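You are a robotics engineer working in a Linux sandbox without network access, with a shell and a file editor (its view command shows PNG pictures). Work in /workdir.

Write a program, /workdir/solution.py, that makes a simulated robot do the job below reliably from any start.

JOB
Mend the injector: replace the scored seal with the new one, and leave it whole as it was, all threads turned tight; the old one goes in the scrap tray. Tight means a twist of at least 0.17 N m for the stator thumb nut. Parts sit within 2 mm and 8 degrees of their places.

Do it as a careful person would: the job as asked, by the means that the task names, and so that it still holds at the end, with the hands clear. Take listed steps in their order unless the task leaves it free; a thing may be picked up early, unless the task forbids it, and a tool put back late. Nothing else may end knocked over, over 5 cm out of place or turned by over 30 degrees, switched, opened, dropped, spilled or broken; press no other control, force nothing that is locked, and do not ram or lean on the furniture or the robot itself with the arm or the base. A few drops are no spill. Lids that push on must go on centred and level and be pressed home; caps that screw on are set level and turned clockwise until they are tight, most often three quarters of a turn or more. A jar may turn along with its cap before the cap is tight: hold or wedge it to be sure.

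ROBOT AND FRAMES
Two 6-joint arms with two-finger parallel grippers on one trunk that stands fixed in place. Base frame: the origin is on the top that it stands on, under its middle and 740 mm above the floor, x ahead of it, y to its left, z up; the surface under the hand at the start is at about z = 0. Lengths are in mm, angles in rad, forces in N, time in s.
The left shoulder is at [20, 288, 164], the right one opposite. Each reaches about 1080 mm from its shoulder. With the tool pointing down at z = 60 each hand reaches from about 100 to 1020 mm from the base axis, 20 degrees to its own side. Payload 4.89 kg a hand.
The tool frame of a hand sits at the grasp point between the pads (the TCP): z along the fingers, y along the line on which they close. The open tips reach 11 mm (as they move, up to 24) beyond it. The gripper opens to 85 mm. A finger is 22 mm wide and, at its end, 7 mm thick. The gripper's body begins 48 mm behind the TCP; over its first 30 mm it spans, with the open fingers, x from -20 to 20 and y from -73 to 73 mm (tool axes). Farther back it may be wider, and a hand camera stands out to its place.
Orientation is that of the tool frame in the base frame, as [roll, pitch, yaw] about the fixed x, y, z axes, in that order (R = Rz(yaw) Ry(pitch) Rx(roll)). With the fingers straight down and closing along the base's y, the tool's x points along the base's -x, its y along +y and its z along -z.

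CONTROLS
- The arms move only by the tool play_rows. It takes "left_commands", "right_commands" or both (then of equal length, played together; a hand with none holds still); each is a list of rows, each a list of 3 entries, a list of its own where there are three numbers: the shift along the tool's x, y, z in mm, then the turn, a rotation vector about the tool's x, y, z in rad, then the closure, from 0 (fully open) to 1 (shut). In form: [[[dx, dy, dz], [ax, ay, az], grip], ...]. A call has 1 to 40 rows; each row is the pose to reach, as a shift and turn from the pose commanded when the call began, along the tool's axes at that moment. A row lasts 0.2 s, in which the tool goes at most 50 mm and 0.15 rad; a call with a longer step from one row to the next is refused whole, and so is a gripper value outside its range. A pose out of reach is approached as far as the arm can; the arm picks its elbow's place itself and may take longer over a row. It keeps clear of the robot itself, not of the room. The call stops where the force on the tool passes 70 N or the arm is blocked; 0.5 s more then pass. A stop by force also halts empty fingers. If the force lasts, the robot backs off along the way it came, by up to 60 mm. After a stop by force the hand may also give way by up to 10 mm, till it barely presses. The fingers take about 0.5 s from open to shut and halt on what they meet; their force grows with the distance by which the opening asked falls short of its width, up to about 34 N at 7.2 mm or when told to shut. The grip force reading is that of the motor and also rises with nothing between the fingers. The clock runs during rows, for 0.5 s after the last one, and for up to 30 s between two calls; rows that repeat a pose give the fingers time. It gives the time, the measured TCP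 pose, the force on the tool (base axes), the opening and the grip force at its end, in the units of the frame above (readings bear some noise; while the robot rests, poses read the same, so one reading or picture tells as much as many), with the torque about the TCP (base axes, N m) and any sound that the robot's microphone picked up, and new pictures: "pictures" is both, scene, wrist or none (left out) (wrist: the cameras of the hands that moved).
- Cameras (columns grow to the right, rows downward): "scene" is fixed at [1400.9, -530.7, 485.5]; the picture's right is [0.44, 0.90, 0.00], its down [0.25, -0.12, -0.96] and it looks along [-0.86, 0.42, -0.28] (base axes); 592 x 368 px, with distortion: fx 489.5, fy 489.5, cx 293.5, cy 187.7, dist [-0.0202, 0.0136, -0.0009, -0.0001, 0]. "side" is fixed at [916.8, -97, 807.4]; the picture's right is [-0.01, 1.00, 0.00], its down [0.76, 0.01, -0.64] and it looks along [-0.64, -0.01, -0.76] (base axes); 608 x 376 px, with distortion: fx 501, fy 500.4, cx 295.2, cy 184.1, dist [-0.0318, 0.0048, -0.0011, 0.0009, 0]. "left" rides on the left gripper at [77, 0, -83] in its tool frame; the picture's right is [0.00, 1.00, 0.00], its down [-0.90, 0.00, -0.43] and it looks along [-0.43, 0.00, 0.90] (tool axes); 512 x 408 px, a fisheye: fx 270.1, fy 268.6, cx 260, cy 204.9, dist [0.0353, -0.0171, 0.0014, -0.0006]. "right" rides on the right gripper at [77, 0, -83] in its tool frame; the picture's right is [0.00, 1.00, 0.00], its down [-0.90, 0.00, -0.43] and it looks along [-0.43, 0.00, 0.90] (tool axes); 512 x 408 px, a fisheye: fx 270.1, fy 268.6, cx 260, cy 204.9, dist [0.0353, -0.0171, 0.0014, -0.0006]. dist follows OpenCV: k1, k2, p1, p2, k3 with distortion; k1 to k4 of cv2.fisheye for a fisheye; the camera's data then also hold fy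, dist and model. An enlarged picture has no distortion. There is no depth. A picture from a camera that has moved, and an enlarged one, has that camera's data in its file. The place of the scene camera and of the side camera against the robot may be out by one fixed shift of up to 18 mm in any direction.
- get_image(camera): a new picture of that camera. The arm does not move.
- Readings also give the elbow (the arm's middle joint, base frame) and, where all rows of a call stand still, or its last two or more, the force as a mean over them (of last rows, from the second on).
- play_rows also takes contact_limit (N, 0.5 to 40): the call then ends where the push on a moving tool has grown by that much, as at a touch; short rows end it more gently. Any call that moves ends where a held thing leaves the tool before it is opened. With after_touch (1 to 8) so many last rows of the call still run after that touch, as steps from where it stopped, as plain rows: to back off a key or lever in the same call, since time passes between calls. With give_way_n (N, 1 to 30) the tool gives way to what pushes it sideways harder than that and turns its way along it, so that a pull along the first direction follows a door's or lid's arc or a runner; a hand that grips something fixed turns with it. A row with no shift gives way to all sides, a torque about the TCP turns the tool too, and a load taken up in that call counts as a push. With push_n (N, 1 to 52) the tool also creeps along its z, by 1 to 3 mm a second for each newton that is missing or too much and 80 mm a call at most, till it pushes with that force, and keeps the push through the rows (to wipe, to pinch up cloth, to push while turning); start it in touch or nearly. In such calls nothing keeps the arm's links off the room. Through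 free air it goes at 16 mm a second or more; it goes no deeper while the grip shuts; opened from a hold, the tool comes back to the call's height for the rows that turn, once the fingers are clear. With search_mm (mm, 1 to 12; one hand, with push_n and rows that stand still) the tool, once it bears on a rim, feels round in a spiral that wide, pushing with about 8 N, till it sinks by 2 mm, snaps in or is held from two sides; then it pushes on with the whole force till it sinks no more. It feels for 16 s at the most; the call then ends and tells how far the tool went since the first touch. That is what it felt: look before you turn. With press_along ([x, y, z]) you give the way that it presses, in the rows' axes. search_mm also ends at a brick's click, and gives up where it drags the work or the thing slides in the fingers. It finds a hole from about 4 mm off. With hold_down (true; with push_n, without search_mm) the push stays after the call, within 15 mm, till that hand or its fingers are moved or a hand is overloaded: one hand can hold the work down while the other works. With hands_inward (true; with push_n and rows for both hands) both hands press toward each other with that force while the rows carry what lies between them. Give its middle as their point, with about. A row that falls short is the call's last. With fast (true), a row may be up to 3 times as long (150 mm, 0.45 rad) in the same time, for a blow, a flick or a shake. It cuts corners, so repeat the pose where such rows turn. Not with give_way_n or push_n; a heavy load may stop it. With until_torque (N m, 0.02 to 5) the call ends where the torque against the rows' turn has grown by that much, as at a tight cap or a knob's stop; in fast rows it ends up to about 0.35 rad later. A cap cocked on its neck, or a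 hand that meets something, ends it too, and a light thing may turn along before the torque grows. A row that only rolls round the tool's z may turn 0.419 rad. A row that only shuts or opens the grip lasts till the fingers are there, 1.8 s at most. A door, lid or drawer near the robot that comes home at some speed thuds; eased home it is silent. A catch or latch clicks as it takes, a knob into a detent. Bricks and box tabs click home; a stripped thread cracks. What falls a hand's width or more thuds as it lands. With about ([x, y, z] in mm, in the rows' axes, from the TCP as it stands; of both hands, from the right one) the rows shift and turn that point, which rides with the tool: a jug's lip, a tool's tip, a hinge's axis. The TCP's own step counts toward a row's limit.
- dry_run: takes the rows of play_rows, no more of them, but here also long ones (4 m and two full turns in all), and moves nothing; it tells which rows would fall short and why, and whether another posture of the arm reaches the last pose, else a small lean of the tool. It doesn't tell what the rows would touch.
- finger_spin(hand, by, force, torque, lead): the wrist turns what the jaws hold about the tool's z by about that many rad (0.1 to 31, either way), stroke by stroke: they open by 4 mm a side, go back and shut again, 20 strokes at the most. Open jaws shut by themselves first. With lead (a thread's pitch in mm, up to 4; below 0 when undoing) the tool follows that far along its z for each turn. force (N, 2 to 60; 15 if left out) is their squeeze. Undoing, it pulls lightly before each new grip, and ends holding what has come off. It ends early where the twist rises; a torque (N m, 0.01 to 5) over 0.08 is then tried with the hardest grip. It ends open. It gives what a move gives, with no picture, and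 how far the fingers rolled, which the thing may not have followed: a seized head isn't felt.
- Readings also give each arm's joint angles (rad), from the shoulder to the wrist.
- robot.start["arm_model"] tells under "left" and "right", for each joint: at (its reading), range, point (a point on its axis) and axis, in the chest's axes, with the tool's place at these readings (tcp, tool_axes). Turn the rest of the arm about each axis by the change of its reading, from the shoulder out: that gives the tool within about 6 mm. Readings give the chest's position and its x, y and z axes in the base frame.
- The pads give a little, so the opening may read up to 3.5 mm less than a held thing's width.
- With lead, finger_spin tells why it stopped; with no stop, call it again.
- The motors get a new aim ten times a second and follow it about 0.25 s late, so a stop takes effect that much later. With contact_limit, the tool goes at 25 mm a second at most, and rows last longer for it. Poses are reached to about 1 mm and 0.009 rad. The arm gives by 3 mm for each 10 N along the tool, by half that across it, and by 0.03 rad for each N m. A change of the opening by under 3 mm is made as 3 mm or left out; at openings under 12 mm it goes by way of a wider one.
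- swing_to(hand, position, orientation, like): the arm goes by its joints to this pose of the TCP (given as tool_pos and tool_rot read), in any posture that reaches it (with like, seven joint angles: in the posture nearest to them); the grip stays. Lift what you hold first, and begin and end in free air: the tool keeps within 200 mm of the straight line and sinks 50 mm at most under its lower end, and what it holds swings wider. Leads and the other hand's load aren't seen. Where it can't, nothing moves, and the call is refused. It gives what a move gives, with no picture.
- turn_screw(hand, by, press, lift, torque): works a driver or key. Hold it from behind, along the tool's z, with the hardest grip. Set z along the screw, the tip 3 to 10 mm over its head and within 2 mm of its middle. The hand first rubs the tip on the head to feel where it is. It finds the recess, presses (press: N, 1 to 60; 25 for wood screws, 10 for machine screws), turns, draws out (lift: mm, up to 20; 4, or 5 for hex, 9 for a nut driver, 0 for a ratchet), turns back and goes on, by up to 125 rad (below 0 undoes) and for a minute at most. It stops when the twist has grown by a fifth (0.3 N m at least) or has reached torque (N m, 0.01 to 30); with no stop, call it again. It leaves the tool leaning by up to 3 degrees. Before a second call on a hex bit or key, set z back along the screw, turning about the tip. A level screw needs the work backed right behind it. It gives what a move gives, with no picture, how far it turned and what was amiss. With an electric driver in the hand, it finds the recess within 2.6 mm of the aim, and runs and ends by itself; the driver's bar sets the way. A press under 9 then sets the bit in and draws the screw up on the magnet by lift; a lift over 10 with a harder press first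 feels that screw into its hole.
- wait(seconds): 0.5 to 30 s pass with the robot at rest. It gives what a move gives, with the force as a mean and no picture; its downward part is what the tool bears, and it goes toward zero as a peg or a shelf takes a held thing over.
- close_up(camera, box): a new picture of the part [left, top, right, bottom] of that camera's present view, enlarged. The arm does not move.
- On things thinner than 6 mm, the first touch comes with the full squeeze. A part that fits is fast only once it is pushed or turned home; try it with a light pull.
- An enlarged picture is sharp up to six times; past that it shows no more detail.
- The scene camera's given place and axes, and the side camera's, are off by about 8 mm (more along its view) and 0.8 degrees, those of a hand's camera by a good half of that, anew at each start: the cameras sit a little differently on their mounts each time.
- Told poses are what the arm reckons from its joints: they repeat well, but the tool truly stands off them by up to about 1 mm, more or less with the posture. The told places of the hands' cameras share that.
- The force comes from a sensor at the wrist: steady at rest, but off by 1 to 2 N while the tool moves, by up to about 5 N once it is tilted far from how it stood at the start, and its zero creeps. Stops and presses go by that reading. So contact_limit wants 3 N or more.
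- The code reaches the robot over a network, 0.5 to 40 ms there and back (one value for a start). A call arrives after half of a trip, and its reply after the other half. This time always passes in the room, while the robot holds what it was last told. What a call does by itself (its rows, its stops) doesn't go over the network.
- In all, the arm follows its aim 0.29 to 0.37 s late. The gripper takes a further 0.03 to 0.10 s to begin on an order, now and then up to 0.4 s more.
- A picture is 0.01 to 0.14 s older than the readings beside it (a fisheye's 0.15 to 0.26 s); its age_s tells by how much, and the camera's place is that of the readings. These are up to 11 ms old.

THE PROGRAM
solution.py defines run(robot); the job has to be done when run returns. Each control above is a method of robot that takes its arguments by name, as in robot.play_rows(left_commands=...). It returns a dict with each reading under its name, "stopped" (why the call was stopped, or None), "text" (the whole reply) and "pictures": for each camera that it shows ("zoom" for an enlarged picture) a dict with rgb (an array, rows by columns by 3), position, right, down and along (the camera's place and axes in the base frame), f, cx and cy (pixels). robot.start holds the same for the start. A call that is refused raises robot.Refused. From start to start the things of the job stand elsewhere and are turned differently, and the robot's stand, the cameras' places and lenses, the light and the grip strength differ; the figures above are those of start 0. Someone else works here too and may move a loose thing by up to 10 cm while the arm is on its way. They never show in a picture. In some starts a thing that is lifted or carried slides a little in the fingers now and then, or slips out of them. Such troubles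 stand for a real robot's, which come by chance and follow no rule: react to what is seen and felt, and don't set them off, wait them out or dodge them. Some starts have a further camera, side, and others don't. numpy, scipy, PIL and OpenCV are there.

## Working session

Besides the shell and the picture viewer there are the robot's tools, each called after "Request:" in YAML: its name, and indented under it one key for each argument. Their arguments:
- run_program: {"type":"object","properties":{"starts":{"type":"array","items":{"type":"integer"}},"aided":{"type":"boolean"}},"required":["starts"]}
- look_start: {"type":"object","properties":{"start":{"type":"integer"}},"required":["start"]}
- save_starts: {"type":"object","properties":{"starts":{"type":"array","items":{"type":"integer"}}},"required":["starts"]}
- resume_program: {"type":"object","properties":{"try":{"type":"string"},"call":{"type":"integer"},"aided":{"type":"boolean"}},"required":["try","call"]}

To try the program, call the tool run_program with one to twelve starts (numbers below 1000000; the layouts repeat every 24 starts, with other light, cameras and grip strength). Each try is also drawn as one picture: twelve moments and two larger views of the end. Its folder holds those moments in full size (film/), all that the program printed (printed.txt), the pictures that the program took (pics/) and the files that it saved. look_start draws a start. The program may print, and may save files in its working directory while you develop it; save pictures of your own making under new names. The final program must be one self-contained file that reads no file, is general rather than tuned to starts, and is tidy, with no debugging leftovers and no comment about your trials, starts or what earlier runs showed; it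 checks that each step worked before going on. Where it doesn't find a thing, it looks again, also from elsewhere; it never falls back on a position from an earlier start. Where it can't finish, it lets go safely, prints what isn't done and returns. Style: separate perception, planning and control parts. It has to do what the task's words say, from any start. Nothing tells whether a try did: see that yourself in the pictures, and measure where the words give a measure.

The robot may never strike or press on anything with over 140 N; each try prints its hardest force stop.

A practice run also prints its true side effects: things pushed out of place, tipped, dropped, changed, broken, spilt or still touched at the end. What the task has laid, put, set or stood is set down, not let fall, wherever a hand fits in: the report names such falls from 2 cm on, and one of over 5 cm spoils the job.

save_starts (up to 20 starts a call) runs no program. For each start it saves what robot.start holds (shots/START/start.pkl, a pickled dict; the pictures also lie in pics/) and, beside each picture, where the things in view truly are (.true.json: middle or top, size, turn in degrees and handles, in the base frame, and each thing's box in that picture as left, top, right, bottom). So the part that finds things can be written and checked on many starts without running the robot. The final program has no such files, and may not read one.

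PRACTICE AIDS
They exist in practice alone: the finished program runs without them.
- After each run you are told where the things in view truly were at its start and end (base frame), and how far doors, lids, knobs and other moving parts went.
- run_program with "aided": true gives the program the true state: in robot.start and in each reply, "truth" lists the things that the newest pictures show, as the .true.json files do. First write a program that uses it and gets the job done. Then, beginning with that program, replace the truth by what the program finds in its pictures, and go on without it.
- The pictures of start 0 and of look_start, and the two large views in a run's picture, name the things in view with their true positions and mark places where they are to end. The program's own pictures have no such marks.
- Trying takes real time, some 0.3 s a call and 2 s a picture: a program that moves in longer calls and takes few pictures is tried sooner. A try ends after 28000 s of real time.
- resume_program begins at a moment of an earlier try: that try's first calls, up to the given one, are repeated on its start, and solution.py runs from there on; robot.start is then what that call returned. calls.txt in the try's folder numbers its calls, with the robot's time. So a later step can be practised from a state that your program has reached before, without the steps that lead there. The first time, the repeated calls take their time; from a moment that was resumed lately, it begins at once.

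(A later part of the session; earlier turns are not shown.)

```bash
cd /workdir && cat src/d_planning.py
```

```text
# ======================================================================================
# Planning
# ======================================================================================

AMPLE = 25.0        # more clearance than this is no better
CRUISE = 180.0      # height of the TCP at which any load passes over the injector
ARM_MARGIN = 12.0   # what the robot itself keeps between its links

# half holds a box's three half sizes, or a cylinder's radius and half length
Solid = namedtuple("Solid", "name centre axes half rounding")


def block(name, place, centre, half, rounding, tip=0.0):
    """A box with rounded edges, given in a thing's frame and tipped about its x axis."""
    axes = turned(place[2]) @ Rotation.from_rotvec([tip, 0, 0]).as_matrix()
    return Solid(name, placed(centre, place), axes, half, rounding)


def capsule(name, start, end, radius):
    along = np.subtract(end, start, dtype=float)
    axes = np.linalg.svd(along[:, None])[0]
    return Solid(name, np.add(start, end) / 2, axes, (np.linalg.norm(along) / 2, 0, 0), radius)


def post(name, place, radius, top):
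    """An upright cylinder on the table."""
    return Solid(name, at_height(place, 0.0), np.eye(3), (radius - 2, top - 2), 2.0)


MAST = [post("mast", (0, 0), 54, 48), capsule("mast", (0, 0, 40), (0, 0, 70), 40),
        capsule("mast", (0, 0, 115), (-162, 0, 850), 20),
        block("bracket", (0, 0, 0), (-17, 0, 107), (78, 10, 0), 15)]


def leaflet_solids(place, margin=14.0):
    (x, y), (ridge, top) = LEAFLET_HALF, LEAFLET_RIDGE
    sheet = (x, np.hypot(ridge + y, top) / 2, 0)
    props = (0.65 * x, 0.42 * top, 0)
    slope = np.arctan2(top, ridge + y)
    return [block("leaflet", place, (0, (ridge - y) / 2, top / 2), sheet, margin, slope),
            block("leaflet", place, (0, 0, 3 - margin), (x, y, 0), margin),
            block("leaflet", place, (0, 0.55 * y, 0.38 * top), props, margin, 1.95)]


def bench_solids(injector, tray, leaflet):
    solids = list(MAST)
    if injector is not None:
        solids += [block("injector", injector, (0, 0, 0), (*JIG_HALF, JIG_TOP - 1), 1),
                   post("injector", injector, BODY_RADIUS, BODY_TOP),
                   post("injector", injector, SEAL_RADIUS, ROTOR_TOP)]
        solids += [post("injector", stud, STUD_RADIUS, STUD_TOP)
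                   for stud in placed(at_height(STUDS, 0.0), injector)]
    if tray is not None:
        x, y = np.subtract(TRAY_HALF, 3)
        for way in (-1, 1):
            solids += [block("tray", tray, (way * x, 0, 0), (0, y, TRAY_TOP - 3), 4),
                       block("tray", tray, (0, way * y, 0), (x, 0, TRAY_TOP - 3), 4)]
    if leaflet is not None:
        solids += leaflet_solids(leaflet)
    return solids


def arm_solids(side, pose):
    posture = Posture(side, pose)
    tcp, fingers = posture.tcp[0], posture.axes[0, :, 2]
    links = [(a[0], b[0], r) for a, b, r in posture.links]
    links.append((tcp - 30 * fingers, tcp - 85 * fingers, 88))
    return [capsule("arm", a, b, r + ARM_MARGIN) for a, b, r in links]


class Space:
    """The room that one arm has among solids, with its fingers at an opening and a load."""

    def __init__(self, side, solids, opening=FULL_OPENING, load=()):
        self.side, self.solids, self.opening, self.load = side, solids, opening, load

    def without(self, *names):
        solids = [solid for solid in self.solids if solid.name not in names]
        return Space(self.side, solids, self.opening, self.load)

    def distance(self, points):
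        """How far points are from the nearest solid."""
        nearest = np.full(np.shape(points)[:-1], np.inf)
        for solid in self.solids:
            local = np.abs((points - solid.centre) @ solid.axes)
            if len(solid.half) == 2:
                local = np.stack([np.hypot(local[..., 0], local[..., 1]), local[..., 2]], axis=-1)
            beyond = np.maximum(local - solid.half, 0)
            gap = np.sqrt(np.einsum("...i,...i->...", beyond, beyond)) - solid.rounding
            nearest = np.minimum(nearest, gap)
        return nearest

    def clearance(self, poses):
        """The least gap to anything at each pose; below zero where the arm can't stand."""
        poses = np.asarray(poses, float)
        posture = Posture(self.side, poses.reshape(-1, 5))
        arm, arm_radii, link = posture.arm_balls()
        hand, hand_radii = posture.hand_balls(self.opening, self.load)
        centres = np.concatenate([arm, hand], axis=1)
        radii = np.concatenate([arm_radii, hand_radii])
        link = np.concatenate([link, [8], np.full(len(hand_radii) - 1, 9)])

        lifted = (link > 1) & (link < 9)
        gaps = [(centres[:, lifted, 2] - radii[lifted]).min(axis=1) - 5,
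                2 * AMPLE + 500 * (ROLL_LIMIT - np.abs(posture.roll))]
        gaps.append((self.distance(centres[:, link > 0]) - radii[link > 0]).min(axis=1))
        for outer, inner in ((link > 4, link < 3), (link > 7, link == 4)):
            apart = np.linalg.norm(centres[:, outer, None] - centres[:, None, inner], axis=-1)
            gaps.append((apart - radii[outer, None] - radii[inner]).min(axis=(1, 2)) - ARM_MARGIN)
        return np.where(posture.reachable, np.min(gaps, axis=0), -100.0).reshape(poses.shape[:-1])

    def shaft(self, poses, top=CRUISE):
        """The least clearance on the way straight down to each pose."""
        poses = np.asarray(poses, float)
        return self.clearance(np.linspace(poses, raised(poses, top), 5)).min(axis=0)


def raised(poses, height):
    """The poses, no lower than a height."""
    poses = np.array(poses, float)
    poses[..., 2] = np.maximum(poses[..., 2], height)
    return poses


def rolled(side, point, count=21):
    """Poses at a point, fingers down, over the wrist's whole range."""
    yaws = middle_yaw(side, point) + np.linspace(-ROLL_LIMIT, ROLL_LIMIT, count)
    return np.array([[*point, yaw, 0.0] for yaw in yaws])


def swing(side, *stances):
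    """The poses on the way through some stances."""
    poses = []
    for start, end in zip(stances, stances[1:]):
        count = int(np.abs(np.subtract(end, start)).max() / 0.08) + 2
        poses += [pose_of(side, stance) for stance in np.linspace(start, end, count)[1:]]
    return np.array(poses)


def parking_paths(space, pose):
    """Ways for an idle arm to stand tall at various headings, the least movement first."""
    now = Posture(space.side, pose).stance[0]
    least = min(space.clearance(pose), 8.0) - 0.5
    for shift, upper in itertools.product(sorted(0.25 * np.arange(-8, 9), key=abs), (1.8, now[1])):
        tall = np.array([now[0], upper, min(1.05, upper - 0.55), np.clip(now[3], -2.5, 2.5), 0.0])
        if -1.3 < -SIDES[space.side] * (now[0] + shift) < 1.9:
            path = swing(space.side, now, tall, tall + [shift, 0, 0, 0, 0])
            if space.clearance(path).min() >= least:
                yield path


def ranked(poses, rooms, yaw, merits=0.0):
    """The poses that have room, those with most room and merit and least turn from a yaw first."""
    merits = merits + np.minimum(rooms, AMPLE) - np.abs(poses[:, 3] - yaw)
    return [poses[index] for index in np.argsort(-merits) if rooms[index] >= 0]


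def densify(corners, shift=20.0, turn=0.2):
    """Poses along straight lines from the first corner, left out, to the last."""
    poses = []
    for start, end in zip(corners, corners[1:]):
        step = np.subtract(end, start)
        count = np.ceil(max(np.linalg.norm(step[:3]) / shift, np.linalg.norm(step[3:]) / turn))
        poses += list(np.linspace(start, end, int(count) + 1)[1:])
    return np.array(poses or [corners[-1]])


def paths(space, start, goal):
    """Free ways from pose to pose, as lists of corners: up, across and down; plain ones first."""
    middle = (start + goal) / 2
    detours = [None, *ring(middle, 100, 8), *ring(middle, 220, 8)]
    at_start, at_goal = space.clearance([start, goal])
    for wanted in (15.0, 6.0, 0.0):
        for detour, height in itertools.product(detours, (CRUISE, 260.0, 350.0, 440.0)):
            first, last = raised([start, goal], height)
            if detour is None:
                crossings = [[], [np.r_[first[:3], last[3:]]], [np.r_[last[:3], first[3:]]]]
            else:
                twists = Posture(space.side, [first, last]).stance[:, 3]
                yaws = middle_yaw(space.side, detour) + twists
                crossings = [[np.r_[detour, height, yaw, 0.0] for yaw in yaws]]
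            for crossing in crossings:
                corners = [first, *crossing, last, goal]
                rooms = space.clearance(densify([start] + corners))
                ramp = 2.0 * np.arange(len(rooms)) - 4
                least = np.minimum(wanted, np.minimum(at_start + ramp, at_goal + ramp[::-1]))
                if np.all(rooms >= least):
                    yield corners


def survey_path(side, pose, veer=0.0):
    """The way to a wide view of the work area that moves only the forearm and the wrist."""
    now = Posture(side, pose).stance[0]
    heading, upper = now[:2]
    rise = (700 - ARM_BASE[side][2] - UPPER_ARM * np.sin(upper)) / FOREARM
    high = np.array([heading, upper, min(np.arcsin(min(rise, 1)), upper - 0.5), *now[3:]])
    away = pose_of(side, [*high[:4], 0.0])[:2] - WORK_CENTRE
    twist = np.clip(wrap(np.arctan2(away[1], away[0]) + veer - heading - np.pi), -2.8, 2.8)
    lean = np.clip(np.arctan2(np.linalg.norm(away) + 100, 700) - 0.26, 0.0, 0.6)
    return swing(side, now, high, [*high[:3], twist, lean])


def viewing_poses(space, target, yaw, height=CRUISE, setbacks=(45.0, 20.0, 0.0), name=""):
    """Poses from which the camera has a free view down on the named target, best first."""
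    poses, merits = [], []
    for rank, setback in enumerate(setbacks):
        turn = np.vstack([rolled(space.side, [*target[:2], height]), [*target[:2], height, yaw, 0]])
        turn[:, :2] -= setback * bearing(turn[:, 3])
        poses.append(turn)
        merits.append(-2.0 * rank - 5 * np.abs(turn[:, 3] - yaw))
    poses, merits = np.vstack(poses), np.concatenate(merits)
    eyes = poses[:, :3] + tool_axes(poses) @ CAMERA_OFFSET
    sight = space.without(name).distance(np.linspace(eyes, target, 12)[:-1]).min(axis=0)
    return ranked(poses, np.minimum(space.clearance(poses), 15), yaw,
                  merits + np.minimum(sight, AMPLE))


def stroke_range(space, point):
    """The longest free range of yaw at a point, as (lowest, highest), or None."""
    poses = rolled(space.side, point, 41)
    runs, count = ndimage.label(space.clearance(poses) >= 0)
    if not count:
        return None
    yaws = poses[runs == np.bincount(runs)[1:].argmax() + 1, 3]
    return (yaws[0], yaws[-1]) if len(yaws) > 7 else None


# ---- Parts and grips

class Kind:
    """A kind of part: cylinders (radius, top) one over the other, gripped by the uppermost.

    Its centre is the middle of that cylinder. In its usual grip the TCP is at the height hold
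    over its foot, and off its axis by a shift that lets the fingers pass the studs.
    """

    def __init__(self, cylinders, hold, shift, colour, marks):
        self.cylinders, self.hold, self.shift = cylinders, hold, shift
        self.colour, self.marks = colour, marks
        radii, tops = zip(*cylinders)
        bottoms = (0.0, *tops[:-1])
        self.radius, self.height, self.width = max(radii), tops[-1], 2 * radii[-1]
        self.gape, self.centre = self.width + 10, (bottoms[-1] + tops[-1]) / 2
        self.shape = [(radius, bottom - self.centre, top - self.centre)
                      for radius, bottom, top in zip(radii, bottoms, tops)]
        self.look = small_thing_look(colour, self.radius, 0.7 * self.height)


NUT = Kind([(STEM_RADIUS, STEM_HEIGHT), (NUT_RADIUS, NUT_HEIGHT)], 42.5, 0.0, "brass", BORE_MARKS)
STATOR = Kind([(BODY_RADIUS, FLANGE_HEIGHT), (BOSS_RADIUS, STATOR_HEIGHT)], 48.0, 2.5, "grey",
              STATOR_MARKS)
NEW_SEAL = Kind([(SEAL_RADIUS, SEAL_HEIGHT)], 24.4, 2.5, "tan", GROOVE_MARKS)
OLD_SEAL = Kind([(SEAL_RADIUS, SEAL_HEIGHT)], 24.4, 2.5, "brown", WORN_MARKS)
LEAN_RANGE = (-1.15, 0.6)


def righting(pose, axis):
    """The lean that brings a gripped part nearest to upright, and the quarter turns then left."""
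    if abs(axis @ tool_axes(pose)[:, 1]) > 0.7:
        return 0.0, 1
    tip = np.arctan2(axis[:2] @ bearing(pose[3]), axis[2])
    leans = [(pose[4] + wrap(turns * TURN / 4 - tip), abs(turns)) for turns in (0, 1, -1, 2)]
    return next(option for option in leans if LEAN_RANGE[0] <= option[0] <= LEAN_RANGE[1])


class Grip:
    """How a part sits in the hand, and how the hand has to lean to set it down."""

    def __init__(self, kind, pose, centre, angle, axis=UP):
        self.offset = (centre - pose[:3]) @ tool_axes(pose)
        self.twist = angle - pose[3]
        lean, quarters = righting(pose, axis)
        self.lean = lean if abs(lean) > 0.04 else 0.0
        self.rest = (kind.centre, kind.radius, kind.height - kind.centre)[quarters]
        self.level = not (quarters or self.lean)
        size = min(kind.radius, 12.0)
        self.load = [(*(self.offset + [*xy, self.rest - size]), size)
                     for xy in ring((0, 0), kind.radius - size, 8)]

    def centre(self, pose):
        return pose[:3] + tool_axes(pose) @ self.offset

    def pose(self, place, foot, yaw):
        pose = np.array([*place[:2], foot + self.rest, yaw, self.lean])
        pose[:3] -= tool_axes(pose) @ self.offset
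        return pose

    def poses(self, side, place, foot, period):
        """The poses that bring the part to a place, or turned from it by periods (0: anyhow)."""
        middle = middle_yaw(side, place)
        if period:
            yaws = middle + wrap(place[2] - self.twist + np.arange(0, TURN - 0.1, period) - middle)
        else:
            yaws = rolled(side, [*place[:2], foot])[:, 3]
        return np.array([self.pose(place, foot, yaw) for yaw in yaws])


def grip_poses(side, kind, place, foot):
    """The usual grips on an upright part: in line with a stud, if they have to be."""
    if not kind.shift:
        return rolled(side, [*place[:2], foot + kind.hold])
    middle = middle_yaw(side, place)
    return np.array([[*(place[:2] + kind.shift * bearing(stud_angle(place, index))),
                      foot + kind.hold, middle + wrap(stud_angle(place, index) + flip - middle), 0]
                     for index in range(3) for flip in (0.0, np.pi)])


def odd_grips(side, kind, centre, axis, by_ends=False):
    """The poses in which a part that lies anyhow can be gripped, and the merit of each."""
    middle, heading = middle_yaw(side, centre), np.arctan2(axis[1], axis[0])
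    yaws = middle + wrap(heading + np.arange(36) * TURN / 36 - middle)
    poses, merits = [], []
    for yaw, depth, aside in itertools.product(yaws, (7.0, 4.5, 2.5, 0.0), (0, -2.5, 2.5, -5, 5)):
        askew = abs(axis[:2] @ bearing(yaw + TURN / 4))
        askew = np.sqrt(max(1 - askew ** 2, 0.0)) if by_ends else askew
        tip = np.arctan2(axis[:2] @ bearing(yaw), axis[2])
        leans = [tip] if abs(tip) < LEAN_RANGE[1] else []
        for lean in leans + ([] if kind is STATOR else [-0.5, -0.25, 0.0, 0.25, 0.5]):
            pose = np.array([*centre, yaw, lean])
            pose[:3] -= tool_axes(pose) @ [aside, 0.0, FINGER_REACH - depth]
            tips = pose[2] - FINGER_REACH * np.cos(lean) - PAD_HALF_WIDTH * abs(np.sin(lean))
            if askew < 0.35 and tips > 0.8:
                set_down, quarters = righting(pose, axis)
                poses.append(pose)
                merits.append(1.5 * depth - 0.5 * abs(aside) - 30 * askew - 30 * quarters
                              - 5 * abs(set_down))
    return np.reshape(poses, (-1, 5)), np.array(merits)


def tray_poses(side, tray):
    """The poses that lay a seal in the tray."""
    spots = placed([(x, 0, TRAY_FLOOR + OLD_SEAL.hold) for x in (0, -22, 22)], tray)
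    return np.vstack([rolled(side, spot, 13) for spot in spots])


def job_room(space, injector, tray, seal):
    """For each stage of the job, the clearance that an arm would have for it."""
    side, there = space.side, space.without("injector", "bracket")
    nuts = placed(at_height(STUDS, NUT_FOOT + NUT.hold), injector)
    strokes = [rolled(side, nut, 13) for nut in nuts]
    return np.array([np.percentile(there.clearance(strokes), 15, axis=1).min(),
                     there.shaft(grip_poses(side, OLD_SEAL, injector, ROTOR_TOP)).max(),
                     space.without("tray").shaft(tray_poses(side, tray)).max(),
                     space.shaft(grip_poses(side, NEW_SEAL, seal, 0.0)).max()])


def share_work(poses, solids, room_for, workers=SIDES):
    """Which arm works and how the other gets out of its way: (least room, side, parking path).

    room_for tells from a Space the clearances that the work needs.
    """
    options = []
    for side in workers:
        idle = other_side(side)
        for path in parking_paths(Space(idle, solids), poses[idle]):
            rooms = room_for(Space(side, solids + arm_solids(idle, path[-1]), NEW_SEAL.gape))
            rooms = np.minimum(rooms, 2 * AMPLE)
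            merit = min(rooms.min(), AMPLE) + 0.3 * rooms.mean() - 0.1 * len(path)
            options.append((merit, rooms.min(), side, path))
    return max(options, key=lambda option: option[0])[1:] if options else None


def free_spot(space, kind, near, area, bare):
    """A roomy spot of bare table near a place, or None. bare is a mask over the grid area."""
    step = area[0, 1, 0] - area[0, 0, 0]
    margin = (ndimage.distance_transform_edt(bare) * step - kind.radius)[::2, ::2].ravel()
    spots = area[::2, ::2].reshape(-1, 2)
    cost = np.linalg.norm(spots - near[:2], axis=1) - np.minimum(margin, 60)
    chosen = [index for index in np.argsort(cost) if margin[index] > 15][:300]
    if not chosen:
        return None
    poses = np.array([rolled(space.side, [*spots[index], kind.hold], 6) for index in chosen])
    rooms = np.minimum(space.clearance(poses), space.clearance(raised(poses, CRUISE)))
    cost = cost[chosen] - 4 * np.minimum(rooms.min(axis=1), 40) + 1000 * (rooms.max(axis=1) < 5)
    return np.r_[spots[chosen[cost.argmin()]], 0.0] if rooms.max() >= 5 else None
```

```bash
cd /workdir && cat src/e_control.py
```

```text
# ======================================================================================
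# Control
# ======================================================================================

MAX_ROWS, ROLL_STEP = 40, 0.415
SIDE_GIVE = 0.12    # mm for each newton


class Mishap(Exception):
    """A step didn't go as meant; it may be tried again."""


class Hand:
    """One arm with its gripper and its camera."""

    def __init__(self, robot, side):
        self.robot, self.side, self.reply = robot, side, robot.start
        self.opening = FULL_OPENING
        self.mount, self.table = np.zeros(6), None
        self.lens = robot.start["pictures"][side]
        self.lens_tool = self.pose[:3], self.axes
        self.aim, self.aim_axes = self.pose, self.axes

    def _told(self, name):
        return np.array(self.reply[f"{self.side}_{name}"], float)

    @property
    def axes(self):
        return Rotation.from_euler("xyz", self._told("tool_rot")).as_matrix()

    @property
    def pose(self):
        axes = self.axes
        pose = np.r_[self._told("tool_pos"), np.arctan2(axes[0, 1], -axes[1, 1]),
                     np.arctan2(-axes[2, 0], -axes[2, 2])]
        roll = -SIDES[self.side] * self._told("joint angles")[-1]
        pose[3] += TURN * np.round((roll - Posture(self.side, pose).roll[0]) / TURN)
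        return pose

    @property
    def width(self):
        return float(self._told("grip_width"))

    @property
    def twist(self):
        """The torque with which the hand turns what it holds clockwise."""
        return -self._told("wrist_torque")[2]

    def _commands(self, rows):
        return {f"{self.side}_commands": [
            [[float(v) for v in shift], [float(v) for v in turn], float(1 - opening / FULL_OPENING)]
            for shift, turn, opening in rows]}

    def _rows(self, poses):
        """A row for each pose, with turns that run on past half a turn."""
        rows, turn, to_tool = [], np.zeros(3), self.aim_axes.T
        for pose in poses:
            short = Rotation.from_matrix(to_tool @ tool_axes(pose)).as_rotvec()
            long = short * (1 - TURN / max(np.linalg.norm(short), 1e-9))
            turn = short if np.linalg.norm(short - turn) <= np.linalg.norm(long - turn) else long
            rows.append((to_tool @ (pose[:3] - self.aim[:3]), turn, self.opening))
        return rows

    def _play(self, rows, **options):
        """Plays rows of (shift, turn, opening); gives the reason if the call was stopped."""
        self.reply = self.robot.play_rows(**self._commands(rows), **options)
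        return self.reply["stopped"]

    def _follow(self, poses, **options):
        """Goes through poses, a row for each; gives the reason if it was stopped."""
        while len(poses):
            near = [abs(pose[3] - self.aim[3]) < 2.0 for pose in poses[:MAX_ROWS]]
            count = (near + [False]).index(False)
            batch, poses = poses[:count], poses[count:]
            stopped = self._play(self._rows(batch), **options)
            self.aim, self.aim_axes = np.array(batch[-1]), tool_axes(batch[-1])
            if stopped and "on the row's line" in stopped:
                self.aim[2] = self.pose[2]
            elif stopped:
                self.aim, self.aim_axes = self.pose, self.axes
            if stopped:
                return stopped
        return None

    def move(self, *corners, opening=None):
        """Goes through free air along straight lines, and comes to rest."""
        self.opening = self.opening if opening is None else opening
        poses = densify([self.aim, *corners], 36.0, 0.12)
        eased = [(self.aim + poses[0]) / 2, *poses, poses[-1]]
        stopped = self._follow(eased)
        error = self.pose - corners[-1]
        if stopped or np.linalg.norm(error[:3]) > 6 or np.linalg.norm(error[3:]) > 0.06:
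            self.aim, self.aim_axes = self.pose, self.axes
            raise Mishap(f"the {self.side} hand didn't get there: {stopped or 'it fell short'}")

    def settle(self, pose):
        """Goes to a nearby pose as exactly as the arm can."""
        self.move(pose)
        for _ in range(2):
            error = (self.pose - pose)[:2]
            if np.linalg.norm(error) < 0.5:
                break
            self.aim[:2] += 0.7 * error
            self.move(pose)

    def feel(self, height, force, step=2.0):
        """Goes straight up or down to a height; tells whether a push of that force stopped it."""
        goal = np.r_[self.aim[:2], height, self.aim[3:]]
        stopped = self._follow(densify([self.aim, goal], step), contact_limit=force)
        if stopped and "on the row's line" not in stopped:
            raise Mishap(stopped)
        return bool(stopped)

    def strain(self, height, aside=(0.0, 0.0)):
        """Aims up or down at a height, against whatever resists."""
        goal = np.r_[self.aim[:2] + aside, height, self.aim[3:]]
        stopped = self._follow([*densify([self.aim, goal], 1.5), goal, goal])
        if stopped:
            raise Mishap(stopped)

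    def press(self, force):
        """Pushes down with a force, giving way to the sides, and eases off again."""
        for _ in range(10):
            push = self._told("ft_force")
            if push[2] > force:
                break
            self.strain(self.aim[2] - 3, SIDE_GIVE * push[:2] * (np.linalg.norm(push[:2]) > 3))
        self.strain(self.pose[2])

    def jaws(self, opening):
        self.opening = opening
        self._play([(np.zeros(3), np.zeros(3), opening)])

    def wind(self, *stages, step=ROLL_STEP, torque=None):
        """Works about the fingers' axis in one call; tells whether the torque stopped it.

        Each stage is ("jaws", opening), ("roll", yaw) or ("rise", distance).
        """
        rows, yaw, rise = [], self.aim[3], 0.0
        for action, value in stages:
            yaws = [yaw]
            if action == "jaws":
                self.opening = value
            elif action == "rise":
                rise += value
            else:
                yaws = [*np.linspace(yaw, value, int(abs(value - yaw) / step) + 2)[1:], value]
                yaw = value
            rows += [((0, 0, -rise), (0, 0, self.aim[3] - y), self.opening) for y in yaws]
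        stopped = self._play(rows, **({"until_torque": torque} if torque else {}))
        if stopped:
            self.aim, self.aim_axes = self.pose, self.axes
            if "torque grew" not in stopped:
                raise Mishap(stopped)
        else:
            self.aim_axes = self.aim_axes @ turned(self.aim[3] - yaw)
            self.aim = np.r_[self.aim[:2], self.aim[2] + rise, yaw, self.aim[4]]
        return bool(stopped)

    def can_reach(self, corners):
        """Whether the robot itself finds a path within its reach."""
        poses = densify([self.aim, *corners], 60.0, 0.4)
        poses = poses[np.linspace(0, len(poses) - 1, min(len(poses), MAX_ROWS)).astype(int)]
        return "fall short" not in self.robot.dry_run(**self._commands(self._rows(poses)))["text"]

    def wide_view(self):
        shot = self.robot.get_image(camera=self.side)["pictures"][self.side]
        picture = Picture(shot, self.mount, self.table)
        self.table = picture.table
        return picture

    def close_view(self, target, radius):
        """An enlarged picture of what lies within a radius of a point."""
        then_tcp, then_axes = self.lens_tool
        points = np.asarray(target) + circle(radius, 0.0)
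        points = (points - self.pose[:3]) @ self.axes @ then_axes.T + then_tcp
        pixels = Picture(self.lens, self.mount, self.table).project(points)
        size = np.array(self.lens["rgb"].shape[1::-1])
        half = np.clip(np.ptp(pixels, axis=0).max() / 2, 43, size.min() / 2)
        centre = np.clip((pixels.min(axis=0) + pixels.max(axis=0)) / 2, half, size - half)
        box = [int(v) for v in (*(centre - half), *(centre + half))]
        shot = self.robot.close_up(camera=self.side, box=box)["pictures"]["zoom"]
        return Picture(shot, self.mount, self.table)
```

```bash
cd /workdir && head -c 28000 src/f_job.py
```

```text
# ======================================================================================
# Skills
# ======================================================================================

TRIES = 8


class Part:
    """A part and what is known of it. It is "fitted", "loose", "held" or "lost".

    seat is where its foot belongs, in the injector's frame; a loose part stands at place and foot.
    """

    def __init__(self, name, kind, seat, state="fitted"):
        self.name, self.kind, self.seat, self.state = name, kind, np.array(seat), state
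        self.place, self.foot = None, 0.0


class Bench:
    """What is known of the work place, and the skills of looking, fetching and laying down."""

    def __init__(self, robot):
        self.hands = {side: Hand(robot, side) for side in SIDES}
        self.hand = self.hands["left"]
        self.injector = self.tray = self.leaflet = None
        self.nuts = [Part(f"{rank} nut", NUT, (*stud, NUT_FOOT))
                     for rank, stud in zip(("first", "second", "third"), STUDS)]
        self.stator = Part("stator", STATOR, (0, 0, BODY_TOP))
        self.old_seal = Part("old seal", OLD_SEAL, (0, 0, ROTOR_TOP))
        self.new_seal = Part("new seal", NEW_SEAL, (0, 0, ROTOR_TOP), "loose")
        self.parts = [*self.nuts, self.stator, self.old_seal, self.new_seal]
        self.held = self.grip = None
        self.area = grid(WORK_CENTRE, WORK_HALF, 10)
        self.bare = np.zeros(self.area.shape[:2], bool)

    def seat_of(self, part):
        return np.r_[placed(part.seat, self.injector)[:2], self.injector[2]]

    def standing(self):
        """The parts whose whereabouts are known, each with its place and the height of its foot."""
        for part in self.parts:
            if part.state == "fitted" and self.injector is not None:
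                yield part, self.seat_of(part), part.seat[2]
            elif part.state == "loose" and part.place is not None:
                yield part, part.place, part.foot

    # ---- Moving

    def solids(self):
        solids = bench_solids(self.injector, self.tray, self.leaflet)
        for part, place, foot in self.standing():
            name = "injector" if part.state == "fitted" else part.name
            solids += [post(name, place, radius, foot + top) for radius, top in part.kind.cylinders]
        return solids

    def space(self, opening=None):
        idle = self.hands[other_side(self.hand.side)]
        solids = self.solids() + arm_solids(idle.side, idle.aim)
        if self.held:
            return Space(self.hand.side, solids, self.held.kind.gape, self.grip.load)
        return Space(self.hand.side, solids, opening or self.hand.opening)

    def space_at_injector(self, opening=None):
        return self.space(opening).without("injector", "bracket")

    def travel(self, goals, opening=None):
        """Brings the hand over the first of some poses that it can get to, and gives that pose."""
        for goal in goals[:6]:
            ways = paths(self.space(opening), self.hand.aim, raised(goal, CRUISE))
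            for corners in itertools.islice(ways, 4):
                if self.hand.can_reach([*corners, goal]):
                    self.hand.move(*corners, opening=opening)
                    return goal
        raise Mishap("there is no free way for the hand")

    def withdraw(self):
        """Lifts the hand straight up, clear of the parts."""
        self.hand.move(raised(self.hand.aim, CRUISE))

    def make_room(self, room_for, workers=SIDES, ignore=()):
        """Chooses the arm for some work and parks the other."""
        poses = {side: hand.aim for side, hand in self.hands.items()}
        solids = [solid for solid in self.solids() if solid.name not in ignore]
        plan = share_work(poses, solids, room_for, workers)
        if plan is None:
            raise Mishap("neither arm can get out of the way")
        _, side, path = plan
        self.hand = self.hands[side]
        self.hands[other_side(side)].move(*path)

    # ---- Looking

    def robot_mask(self, picture):
        pole = np.linspace((0, 0, 115), (-162, 0, 850), 30)
        mask = picture.covered_by(pole, np.full(len(pole), 22.0))
        for side, hand in self.hands.items():
            centres, radii, _ = Posture(side, hand.aim).arm_balls()
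            mask |= picture.covered_by(centres[0], radii)
        return mask

    def spot(self, pictures, look, least, period=0.0):
        """Where a template fits, best first, leaving out what is only drawn on the leaflet."""
        sheet = Space(self.hand.side, leaflet_solids(self.leaflet, 0.0)[:1]
                      if self.leaflet is not None else [])
        hits = []
        for picture in pictures:
            for fit, place in find_all(picture, look, period):
                sight = np.linspace(picture.position, at_height(place, look[0][1][0, 2]), 200)
                if fit >= least and np.min(sheet.distance(sight)) > 3:
                    hits.append((fit, place))
        return [place for _, place in sorted(hits, key=lambda hit: -hit[0])]

    def search(self, near, look, least, period=0.0):
        """Yields the places where a template fits, from one wide view after another."""
        for centre in (near[:2], *ring(near, 170, 4), WORK_CENTRE):
            for turn in (0.0, -2.1, 2.1):
                yaw = middle_yaw(self.hand.side, centre) + turn
                try:
                    self.travel(viewing_poses(self.space(), [*centre, 0.0], yaw, 340.0, (0, 60)))
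                except Mishap:
                    continue
                places = self.spot([self.hand.wide_view()], look, least, period)
                for place in sorted(places, key=lambda p: np.linalg.norm(p[:2] - near[:2]))[:4]:
                    place[2] = near[2] + (wrap(place[2] - near[2], period) if period else 0.0)
                    yield place

    def look_at(self, name, place, top, radius, yaw=None, **view):
        target = at_height(place, top)
        yaw = self.hand.aim[3] if yaw is None else yaw
        pose = self.travel(viewing_poses(self.space(), target, yaw, name=name, **view))
        if pose[2] < CRUISE:
            self.hand.move(pose)
        return self.hand.close_view(target, radius)

    def sight_injector(self, yaw=None):
        """Measures anew where the injector stands."""
        known = self.injector
        for guess in itertools.chain([known], self.search(known, JIG_LOOK, 0.55, TURN / 2)):
            self.injector, fit = guess, 0.0
            if self.stator.state == "fitted":
                picture = self.look_at("injector", guess, STATOR_TOP, 45, yaw)
                fix, fit = measure(picture, PORT_MARKS, guess, STATOR_TOP, 12)
            if fit < 0.7:
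                picture = self.look_at("injector", guess, JIG_TOP, 100, yaw)
                fix, fit = measure(picture, BODY_MARKS, guess, 0.0, 12, tolerance=0.5)
            if fit > 0.45:
                self.injector = fix[:3]
                return
        self.injector = known
        raise Mishap("the injector isn't to be seen")

    def sight_tray(self):
        """Finds anew where the tray stands, and gives a picture of it."""
        for guess in itertools.chain([self.tray], self.search(self.tray, TRAY_LOOK, 0.7, TURN / 2)):
            self.travel(viewing_poses(self.space(), at_height(guess, TRAY_TOP), self.hand.aim[3],
                                      name="tray"))
            picture = self.hand.wide_view()
            places = self.spot([picture], TRAY_LOOK, 0.8, TURN / 2)
            if places:
                self.tray = places[0]
                return picture
        raise Mishap("the scrap tray isn't to be seen")

    def sight(self, part):
        """Measures anew where a loose part stands."""
        kind = part.kind
        picture = self.look_at(part.name, part.place, part.foot + kind.height, kind.radius + 24)
        fix, fit = measure(picture, kind.marks, part.place, part.foot + kind.height, 22)
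        if fit < 0.7:
            part.state = "lost"
            raise Mishap(f"the {part.name} isn't where it was")
        part.place = fix[:3]

    def examine(self, part, near):
        """Looks round a spot for a part that may lie anyhow: its centre, angle and axis, or None."""
        kind, views = part.kind, []
        high = np.linalg.norm(near[:2] - self.injector[:2]) < BODY_RADIUS + 10
        twins = [at_height(place, foot + kind.centre - 4) for other, place, foot in self.standing()
                 if other.kind is kind]
        middle = middle_yaw(self.hand.side, near)
        for turn in np.copysign(2.1, self.hand.aim[3] - middle) * np.array([1, 0, -1]):
            picture = self.look_at("injector" * high, near, 60.0 if high else 15.0, 75,
                                   middle + turn, height=200.0, setbacks=(0.0, 30.0, 60.0))
            if kind is STATOR:
                for top in np.linspace(STATOR_HEIGHT, STUD_TOP + STATOR_HEIGHT, 6):
                    fix, fit = measure(picture, kind.marks, near, top, 44, free=True)
                    if fit > 0.6:
                        return lie_of(kind, fix)
                continue
            others = picture.covered_by(twins, [kind.radius + 4] * len(twins))
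            views.append((picture, patches_of(picture, kind.colour) & ~others))
            blob = find_blob(views, near, 60)
            if blob is None:
                return None
        if kind is STATOR:
            return None
        if np.linalg.norm(blob[:2] - near[:2]) > 40:
            return None
        centre, axis, fit = fit_shape(views, kind.shape, blob)
        return face_up(views, kind, centre, axis) if fit > 0.65 else None

    def locate(self, part):
        """Finds a lost part, wherever and however it lies: its centre, angle and axis."""
        tried = [place for other, place, _ in self.standing()
                 if other.kind is part.kind and other.state == "loose"]
        for guess in itertools.chain([part.place, self.injector],
                                     self.search(part.place, part.kind.look, 0.4)):
            if all(np.linalg.norm(guess[:2] - place[:2]) > 15 for place in tried):
                tried.append(guess)
                found = self.examine(part, np.r_[guess[:2], part.place[2]])
                if found:
                    return found
        raise Mishap(f"the {part.name} isn't to be seen")

    # ---- Handling

    def close_on(self, part, poses, width):
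        """Comes down on a part with open fingers, gently, and grips it where it has that width."""
        hand = self.hand
        pose = self.travel(poses, width + 10)
        over_injector = np.linalg.norm(pose[:2] - self.injector[:2]) < 2 * BODY_RADIUS
        hand.settle(raised(pose, max(NUT_TOP if over_injector else STATOR_HEIGHT, pose[2] - 12) + 28))
        early = hand.feel(pose[2], 8.0, 4.0) and hand.pose[2] > pose[2] + 2.5
        if not early:
            hand.jaws(width - 10)
        if early or abs(hand.width - width) > 2.5:
            part.state = "lost"
            raise Mishap(f"the {part.name} isn't between the fingers")

    def take(self, part):
        """Notes that the hand has a part in the usual grip."""
        pose, kind = self.hand.pose, part.kind
        centre = pose[:3] + tool_axes(pose) @ [-kind.shift, 0.0, kind.hold - kind.centre]
        if part.state == "loose":
            centre[2] = part.foot + kind.centre
        self.held, self.grip, part.state = part, Grip(kind, pose, centre, part.place[2]), "held"

    def lift(self, height, force):
        """Draws the held part up, with no more than a force, and lifts it clear."""
        if self.hand.feel(height, force):
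            raise Mishap(f"the {self.held.name} sticks")
        self.withdraw()

    def check_grip(self):
        """Measures how the held part sits in the fingers; tells whether that could be seen."""
        if not self.hand.holds:
            raise Mishap(f"the {self.held.name} has left the fingers")
        if not self.grip.level:
            return False
        pose, kind = self.hand.pose, self.held.kind
        top = self.grip.centre(pose) + (kind.height - kind.centre) * UP
        guess = np.r_[top[:2], pose[3] + self.grip.twist]
        picture = self.hand.close_view(top, 24)
        marks = PORT_MARKS if kind is STATOR else kind.marks
        fix, fit = measure(picture, marks, guess, top[2], 12, free=True)
        if fit < 0.7:
            return False
        if np.hypot(*fix[4:]) < 0.06 and abs(fix[3] - top[2]) < 1.5:
            fix, _ = measure(picture, marks, guess, top[2], 12)
        self.grip = Grip(kind, pose, *lie_of(kind, fix))
        return True

    def release(self, state):
        part, pose = self.held, self.hand.pose
        part.place = np.r_[self.grip.centre(pose)[:2], pose[3] + self.grip.twist]
        part.state, self.held = state, None
        self.hand.jaws(max(part.kind.gape, self.hand.width + 8))

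    def pick(self, part, later_room=np.inf):
        """Picks up a loose part. later_room is the clearance that each grip will have in use."""
        self.sight(part)
        poses = grip_poses(self.hand.side, part.kind, part.place, part.foot)
        rooms = self.space(part.kind.gape).without(part.name).shaft(poses)
        self.close_on(part, ranked(poses, np.minimum(rooms, later_room), self.hand.aim[3]),
                      part.kind.width)
        self.take(part)
        self.withdraw()

    def lower(self, spots, foot, space):
        """Sets the held part down on one of some spots, by touch, and lets go."""
        hand, part = self.hand, self.held
        poses = np.vstack([self.grip.poses(hand.side, spot, foot, 0.0) for spot in spots])
        yaw = hand.aim[3] if self.grip.level else middle_yaw(hand.side, spots[0]) + TURN / 8
        off_first = np.linalg.norm(poses[:, :2] - spots[0][:2], axis=1)
        pose = self.travel(ranked(poses, space.shaft(poses), yaw, -0.2 * off_first))
        spot = self.grip.centre(pose)
        seen = self.check_grip()
        pose = self.grip.pose(spot, foot, pose[3])
        hand.move(raised(pose, pose[2] + 30))
        hand.feel(pose[2] - 5, 4.0)
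        if hand.pose[2] > pose[2] + (5 if seen else 15):
            self.bare &= np.linalg.norm(self.area - spot[:2], axis=-1) > 30
            raise Mishap(f"the {part.name} has met something on its way down")
        part.foot = foot
        self.release("loose")
        self.withdraw()

    def set_aside(self):
        """Sets the held part down on a free spot of the table."""
        space = self.space()
        spot = free_spot(space, self.held.kind, self.injector, self.area, self.bare)
        if spot is None:
            raise Mishap(f"there is no free spot for the {self.held.name}")
        self.lower([spot], 0.0, space)

    def seize(self, part, centre, angle, axis):
        """Picks up a part that lies anyhow, if it can be so that it can be set down upright."""
        kind, hand = part.kind, self.hand
        for width, by_ends in ((kind.width, False), (kind.height, True)):
            poses, merits = odd_grips(hand.side, kind, centre, axis, by_ends)
            rooms = self.space(width + 10).shaft(poses) if len(poses) else merits
            poses = ranked(poses, np.minimum(5 * rooms, 15 + rooms / 3), hand.aim[3], merits)
            if poses:
                break
        self.close_on(part, poses, width)
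        self.held, self.grip, part.state = part, Grip(kind, hand.pose, centre, angle, axis), "held"
        self.lift(hand.aim[2] + 40, 20.0)

    def retrieve(self, part):
        """Finds a lost part and, unless it is on its seat, gets it to stand ready on the table."""
        kind = part.kind
        self.sight_injector()
        for _ in range(TRIES):
            part.state = "lost"
            centre, angle, axis = self.locate(part)
            part.place, part.foot, foot = np.r_[centre[:2], angle], 0.0, centre[2] - kind.centre
            if axis[2] > np.cos(0.15):
                if (np.linalg.norm(centre[:2] - self.seat_of(part)[:2]) < 2.5
                        and abs(foot - part.seat[2]) < (10 if kind is NUT else 3.2)):
                    part.state = "fitted"
                    return
                poses = grip_poses(self.hand.side, kind, part.place, 0.0)
                if foot < 2.5 and self.space(kind.gape).shaft(poses).max() > 3:
                    part.state = "loose"
                    return
            self.seize(part, centre, angle, axis)
            self.set_aside()
        raise Mishap(f"the {part.name} can't be stood up")

    def let_go(self):
        """Leaves the hand empty and clear of the parts."""
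        hand = self.hand
        hand.strain(hand.pose[2])
        if self.held and (not hand.holds or hand.feel(max(CRUISE, hand.aim[2]), 15.0, 4.0)):
            self.release("lost")
        if self.held:
            return self.set_aside()
        if hand.holds:
            hand.jaws(min(hand.width + 10, FULL_OPENING))
        hand.feel(max(CRUISE, hand.aim[2]), 15.0, 5.0)

    def recover(self):
        """After a mishap: brings the hand and all parts into a known state."""
        self.let_go()
        for part in self.parts:
            if part.state == "lost":
                self.retrieve(part)


# ======================================================================================
# The job
# ======================================================================================

THREAD_TURNS = 5.5      # a nut is neither free nor tight before this many turns
SNUG_TORQUE, TIGHT_TORQUE, ENOUGH_TORQUE = 0.1, 0.32, 0.24
NUDGES = [(0.0, 0.0), *ring((0, 0), 1.3, 3), *ring((0, 0), 1.3, 3, np.pi), *ring((0, 0), 2.6, 10)]


class Job(Bench):
    """The steps of the repair. Each can be taken up again after a mishap."""

    def steps(self):
        yield "find the parts", self.survey, ()
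        yield "measure the injector", self.calibrate_camera, ()
        for nut in self.nuts:
            yield f"take off the {nut.name}", self.remove_nut, (nut,)
        yield "take off the stator", self.remove_stator, ()
        yield "put the old seal in the scrap tray", self.scrap_old_seal, ()
        yield "fit the new seal", self.fit_new_seal, ()
        yield "put the stator back", self.fit_stator, ()
        for nut in self.nuts:
            yield f"screw the {nut.name} tight", self.fit_nut, (nut,)

    def attempt(self, step, arguments):
        for tries_left in reversed(range(TRIES)):
            try:
                if tries_left < TRIES - 1:
                    self.recover()
                return step(*arguments)
            except Mishap as mishap:
                if not tries_left:
                    raise
                print(f"Trying again: {mishap}.")

    def survey(self):
        """Finds the things from above, and chooses the arm that can reach them all."""
        views = []
        for veer in (0.0, 0.9, -0.9):
            for side, hand in self.hands.items():
                hand.move(*survey_path(side, hand.aim, veer))
            for hand in self.hands.values():
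                picture = hand.wide_view()
                views.append((picture, self.robot_mask(picture)))
            pictures = [picture for picture, _ in views]
            injectors = self.spot(pictures, INJECTOR_LOOK, 1.1, TURN)
            trays = self.spot(pictures, TRAY_LOOK, 0.7, TURN / 2)
            if injectors and trays:
                break
        else:
            raise Mishap("the injector or the scrap tray isn't to be seen")
        self.injector, self.tray = injectors[0], trays[0]
        self.leaflet = find_leaflet(views, self.injector)
        self.bare = ndimage.binary_closing(bare_table(pictures, self.area))
        seals = self.spot(pictures, NEW_SEAL.look, 0.8)
        self.new_seal.place = seals[0] if seals else self.uncover_seal()
        self.make_room(lambda space: job_room(space, self.injector, self.tray, self.new_seal.place),
                       ignore=["new seal"])

    def uncover_seal(self):
        """Looks for the new seal from all round with each arm in turn."""
        for side in SIDES:
            over = rolled(side, [*self.injector[:2], 340.0])
            self.make_room(lambda space: space.clearance(over), [side])
            for place in self.search(self.injector, NEW_SEAL.look, 0.75):
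                return place
        raise Mishap("the new seal isn't to be seen")

    def calibrate_camera(self):
        """Finds how the camera sits on the working hand, from views of the injector all round."""
        hand, known = self.hand, self.injector
        hand.jaws(NEW_SEAL.gape)
        middle = middle_yaw(hand.side, known)
        yaws = middle + np.linspace(1, -1, 4) * np.copysign(2.4, hand.aim[3] - middle)
        for guess in itertools.chain([known], self.search(known, INJECTOR_LOOK, 1.1, TURN)):
            picture = self.look_at("injector", guess, NUT_TOP, 90, yaws[0], height=260.0)
            fix, fit = measure(picture, INJECTOR_MARKS, guess, 0.0, 40, free=True, tolerance=0.3)
            if fit > 0.6:
                break
        else:
            raise Mishap("the injector isn't to be seen")
        self.injector, sightings = fix[:3], []
        for yaw, height, setback in zip(yaws, (165, 210, 165, 200), (0, 50, 40, -25)):
            picture = self.look_at("injector", self.injector, NUT_TOP, 60, yaw,
                                   height=height, setbacks=(setback, 0.0))
            fix, fit = measure(picture, INJECTOR_MARKS, self.injector, 0.0, 24, free=True)
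            if fit < 0.6:
                raise Mishap("the injector isn't clearly seen")
            sightings.append((picture, fix))
        mount, place, error = calibrate(sightings, INJECTOR_MARKS, 0.0)
        if error > 0.5:
            raise Mishap("the views of the injector don't agree")
        hand.mount, self.injector = mount, place

    # ---- Taking apart

    def strokes_at(self, nut):
        """The range of yaw in which the hand can turn a nut."""
        point = at_height(self.seat_of(nut), NUT_FOOT + NUT.hold)
        yaws = stroke_range(self.space_at_injector(NUT.gape), point)
        if yaws is None:
            raise Mishap(f"there is no room to turn the {nut.name}")
        return yaws

    def remove_nut(self, nut):
        if nut.state != "fitted":
            return
        self.sight_injector()
        hand, nut.place = self.hand, self.seat_of(nut)
        low, high = self.strokes_at(nut)
        pose = np.r_[nut.place[:2], NUT_FOOT + NUT.hold, np.clip(hand.aim[3], low, high), 0.0]
        self.close_on(nut, [pose], NUT.width)
        turns, stroke = 0.0, (high - low) / TURN
        while turns < 2 * THREAD_TURNS:
            rise = min(PITCH * stroke, pose[2] + PITCH * (THREAD_TURNS + 1) - hand.aim[2])
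            hand.wind(("jaws", NUT.gape), ("roll", low), ("jaws", NUT.width - 4.4),
                      ("rise", rise), ("roll", high))
            turns += stroke
            if turns > THREAD_TURNS:
                height = hand.aim[2]
                hand.jaws(NUT.width - 10)
                if not hand.feel(height + 12, 6.0):
                    break
                hand.strain(height)
        else:
            raise Mishap(f"the {nut.name} doesn't come off")
        self.take(nut)
        self.withdraw()
        self.set_aside()

    def pull_off(self, part, force):
        """Takes up a part that sits on the injector's axis."""
        self.sight_injector()
        part.place, kind = self.injector, part.kind
        poses = grip_poses(self.hand.side, kind, part.place, part.seat[2])
        rooms = self.space_at_injector(kind.gape).shaft(poses)
        self.close_on(part, ranked(poses, rooms, self.hand.aim[3]), kind.width)
        self.take(part)
        self.lift(STUD_TOP + kind.hold + 6, force)

    def remove_stator(self):
        if self.stator.state == "fitted":
            self.pull_off(self.stator, 18.0)
            self.set_aside()

    def scrap_old_seal(self):
        seal = self.old_seal
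        if seal.state == "fitted":
            self.pull_off(seal, 40.0)
        else:
            self.pick(seal)
        self.sight_tray()
        self.lower(tray_spots(self.tray), TRAY_FLOOR, self.space().without("tray"))
        if not seal_in_tray(self.sight_tray(), self.tray):
            raise Mishap("the old seal isn't in the scrap tray")

    # ---- Putting together

    def seat_yaw(self, period):
        """The yaw at which the held part can go on the injector's axis."""
        poses = self.grip.poses(self.hand.side, self.injector, self.held.seat[2], period)
        poses = ranked(poses, self.space_at_injector().shaft(poses), self.hand.aim[3])
        if not poses:
            raise Mishap(f"there is no room to fit the {self.held.name}")
        return poses[0][3]

    def mate(self, yaw, entry, depth, force):
        """Lowers the held part over pins whose tips are at the height entry, feeling for the way.

        It is on once it has gone past the tips by the depth.
        """
        hand, part, kind = self.hand, self.held, self.held.kind
        place, twist = self.seat_of(part), self.grip.twist
        hand.move(self.travel([self.grip.pose(place, NUT_TOP + 4, yaw)]))
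        for nudge in NUDGES:
            usual = [-kind.shift, 0.0, kind.hold - kind.centre]
            if not (self.check_grip() and self.grip.level
                    and np.abs(self.grip.offset - usual).max() < 2.5):
                raise Mishap(f"the {part.name} has slid in the fingers")
            pose = self.grip.pose(place[:2] + nudge, entry, yaw + twist - self.grip.twist)
            hand.settle(raised(pose, hand.aim[2]))
            if not hand.feel(pose[2] - entry + part.seat[2] - 6, force):
                raise Mishap(f"the {part.name} has missed its seat")
            if hand.pose[2] < pose[2] - depth:
                return
            if hand.feel(max(hand.pose[2], pose[2]) + 5, 12.0):
                break
        raise Mishap(f"the {part.name} doesn't go on")

    def is_home(self, part):
        """Whether a part is seen to be all the way down on its seat."""
        place, top = self.seat_of(part), part.seat[2] + part.kind.height
        picture = self.look_at("injector", place, top, 24, height=155.0, setbacks=(0.0, 30.0))
        marks = PORT_MARKS if part is self.stator else part.kind.marks
        fix, fit = measure(picture, marks, place, top, 8, free=True)
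        return fit > 0.6 and height_on_axis(picture, fix, place) < top + 1.6

    def fit_new_seal(self):
        seal, hand, pressed = self.new_seal, self.hand, False
        if seal.state != "fitted":
            self.pick(seal)
            self.sight_injector(self.seat_yaw(THIRD))
            self.mate(self.seat_yaw(THIRD), PIN_TOP, 0.6, 5.0)
            hand.press(18.0)
            pressed = self.grip.centre(hand.pose)[2] < ROTOR_TOP + NEW_SEAL.centre + 1.2
            self.release("fitted")
            self.withdraw()
        if not (pressed and self.is_home(seal)):
            self.press_seal()

    def press_seal(self):
        """Pushes the new seal home with the fingertips; takes it off again if it won't go."""
        seal, hand = self.new_seal, self.hand
        poses = grip_poses(hand.side, NEW_SEAL, self.injector, ROTOR_TOP)
        poses[:, :3] = at_height(self.injector, ROTOR_TOP + SEAL_HEIGHT + SHUT_REACH)
        pose = self.travel(ranked(poses, self.space_at_injector().shaft(poses), hand.aim[3]), 4.0)
        hand.settle(raised(pose, NUT_TOP + 28))
        hand.feel(pose[2] - 4, 5.0)
        hand.press(46.0)
        home = hand.pose[2] < pose[2] + 1.4
        self.withdraw()
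        hand.jaws(NEW_SEAL.gape)
        if not (home or self.is_home(seal)):
            self.pull_off(seal, 40.0)
            raise Mishap("the new seal doesn't go home")

    def fit_stator(self):
        stator = self.stator
        if stator.state != "fitted":
            seats = grip_poses(self.hand.side, STATOR, self.injector, BODY_TOP)
            self.pick(stator, self.space_at_injector(STA
```

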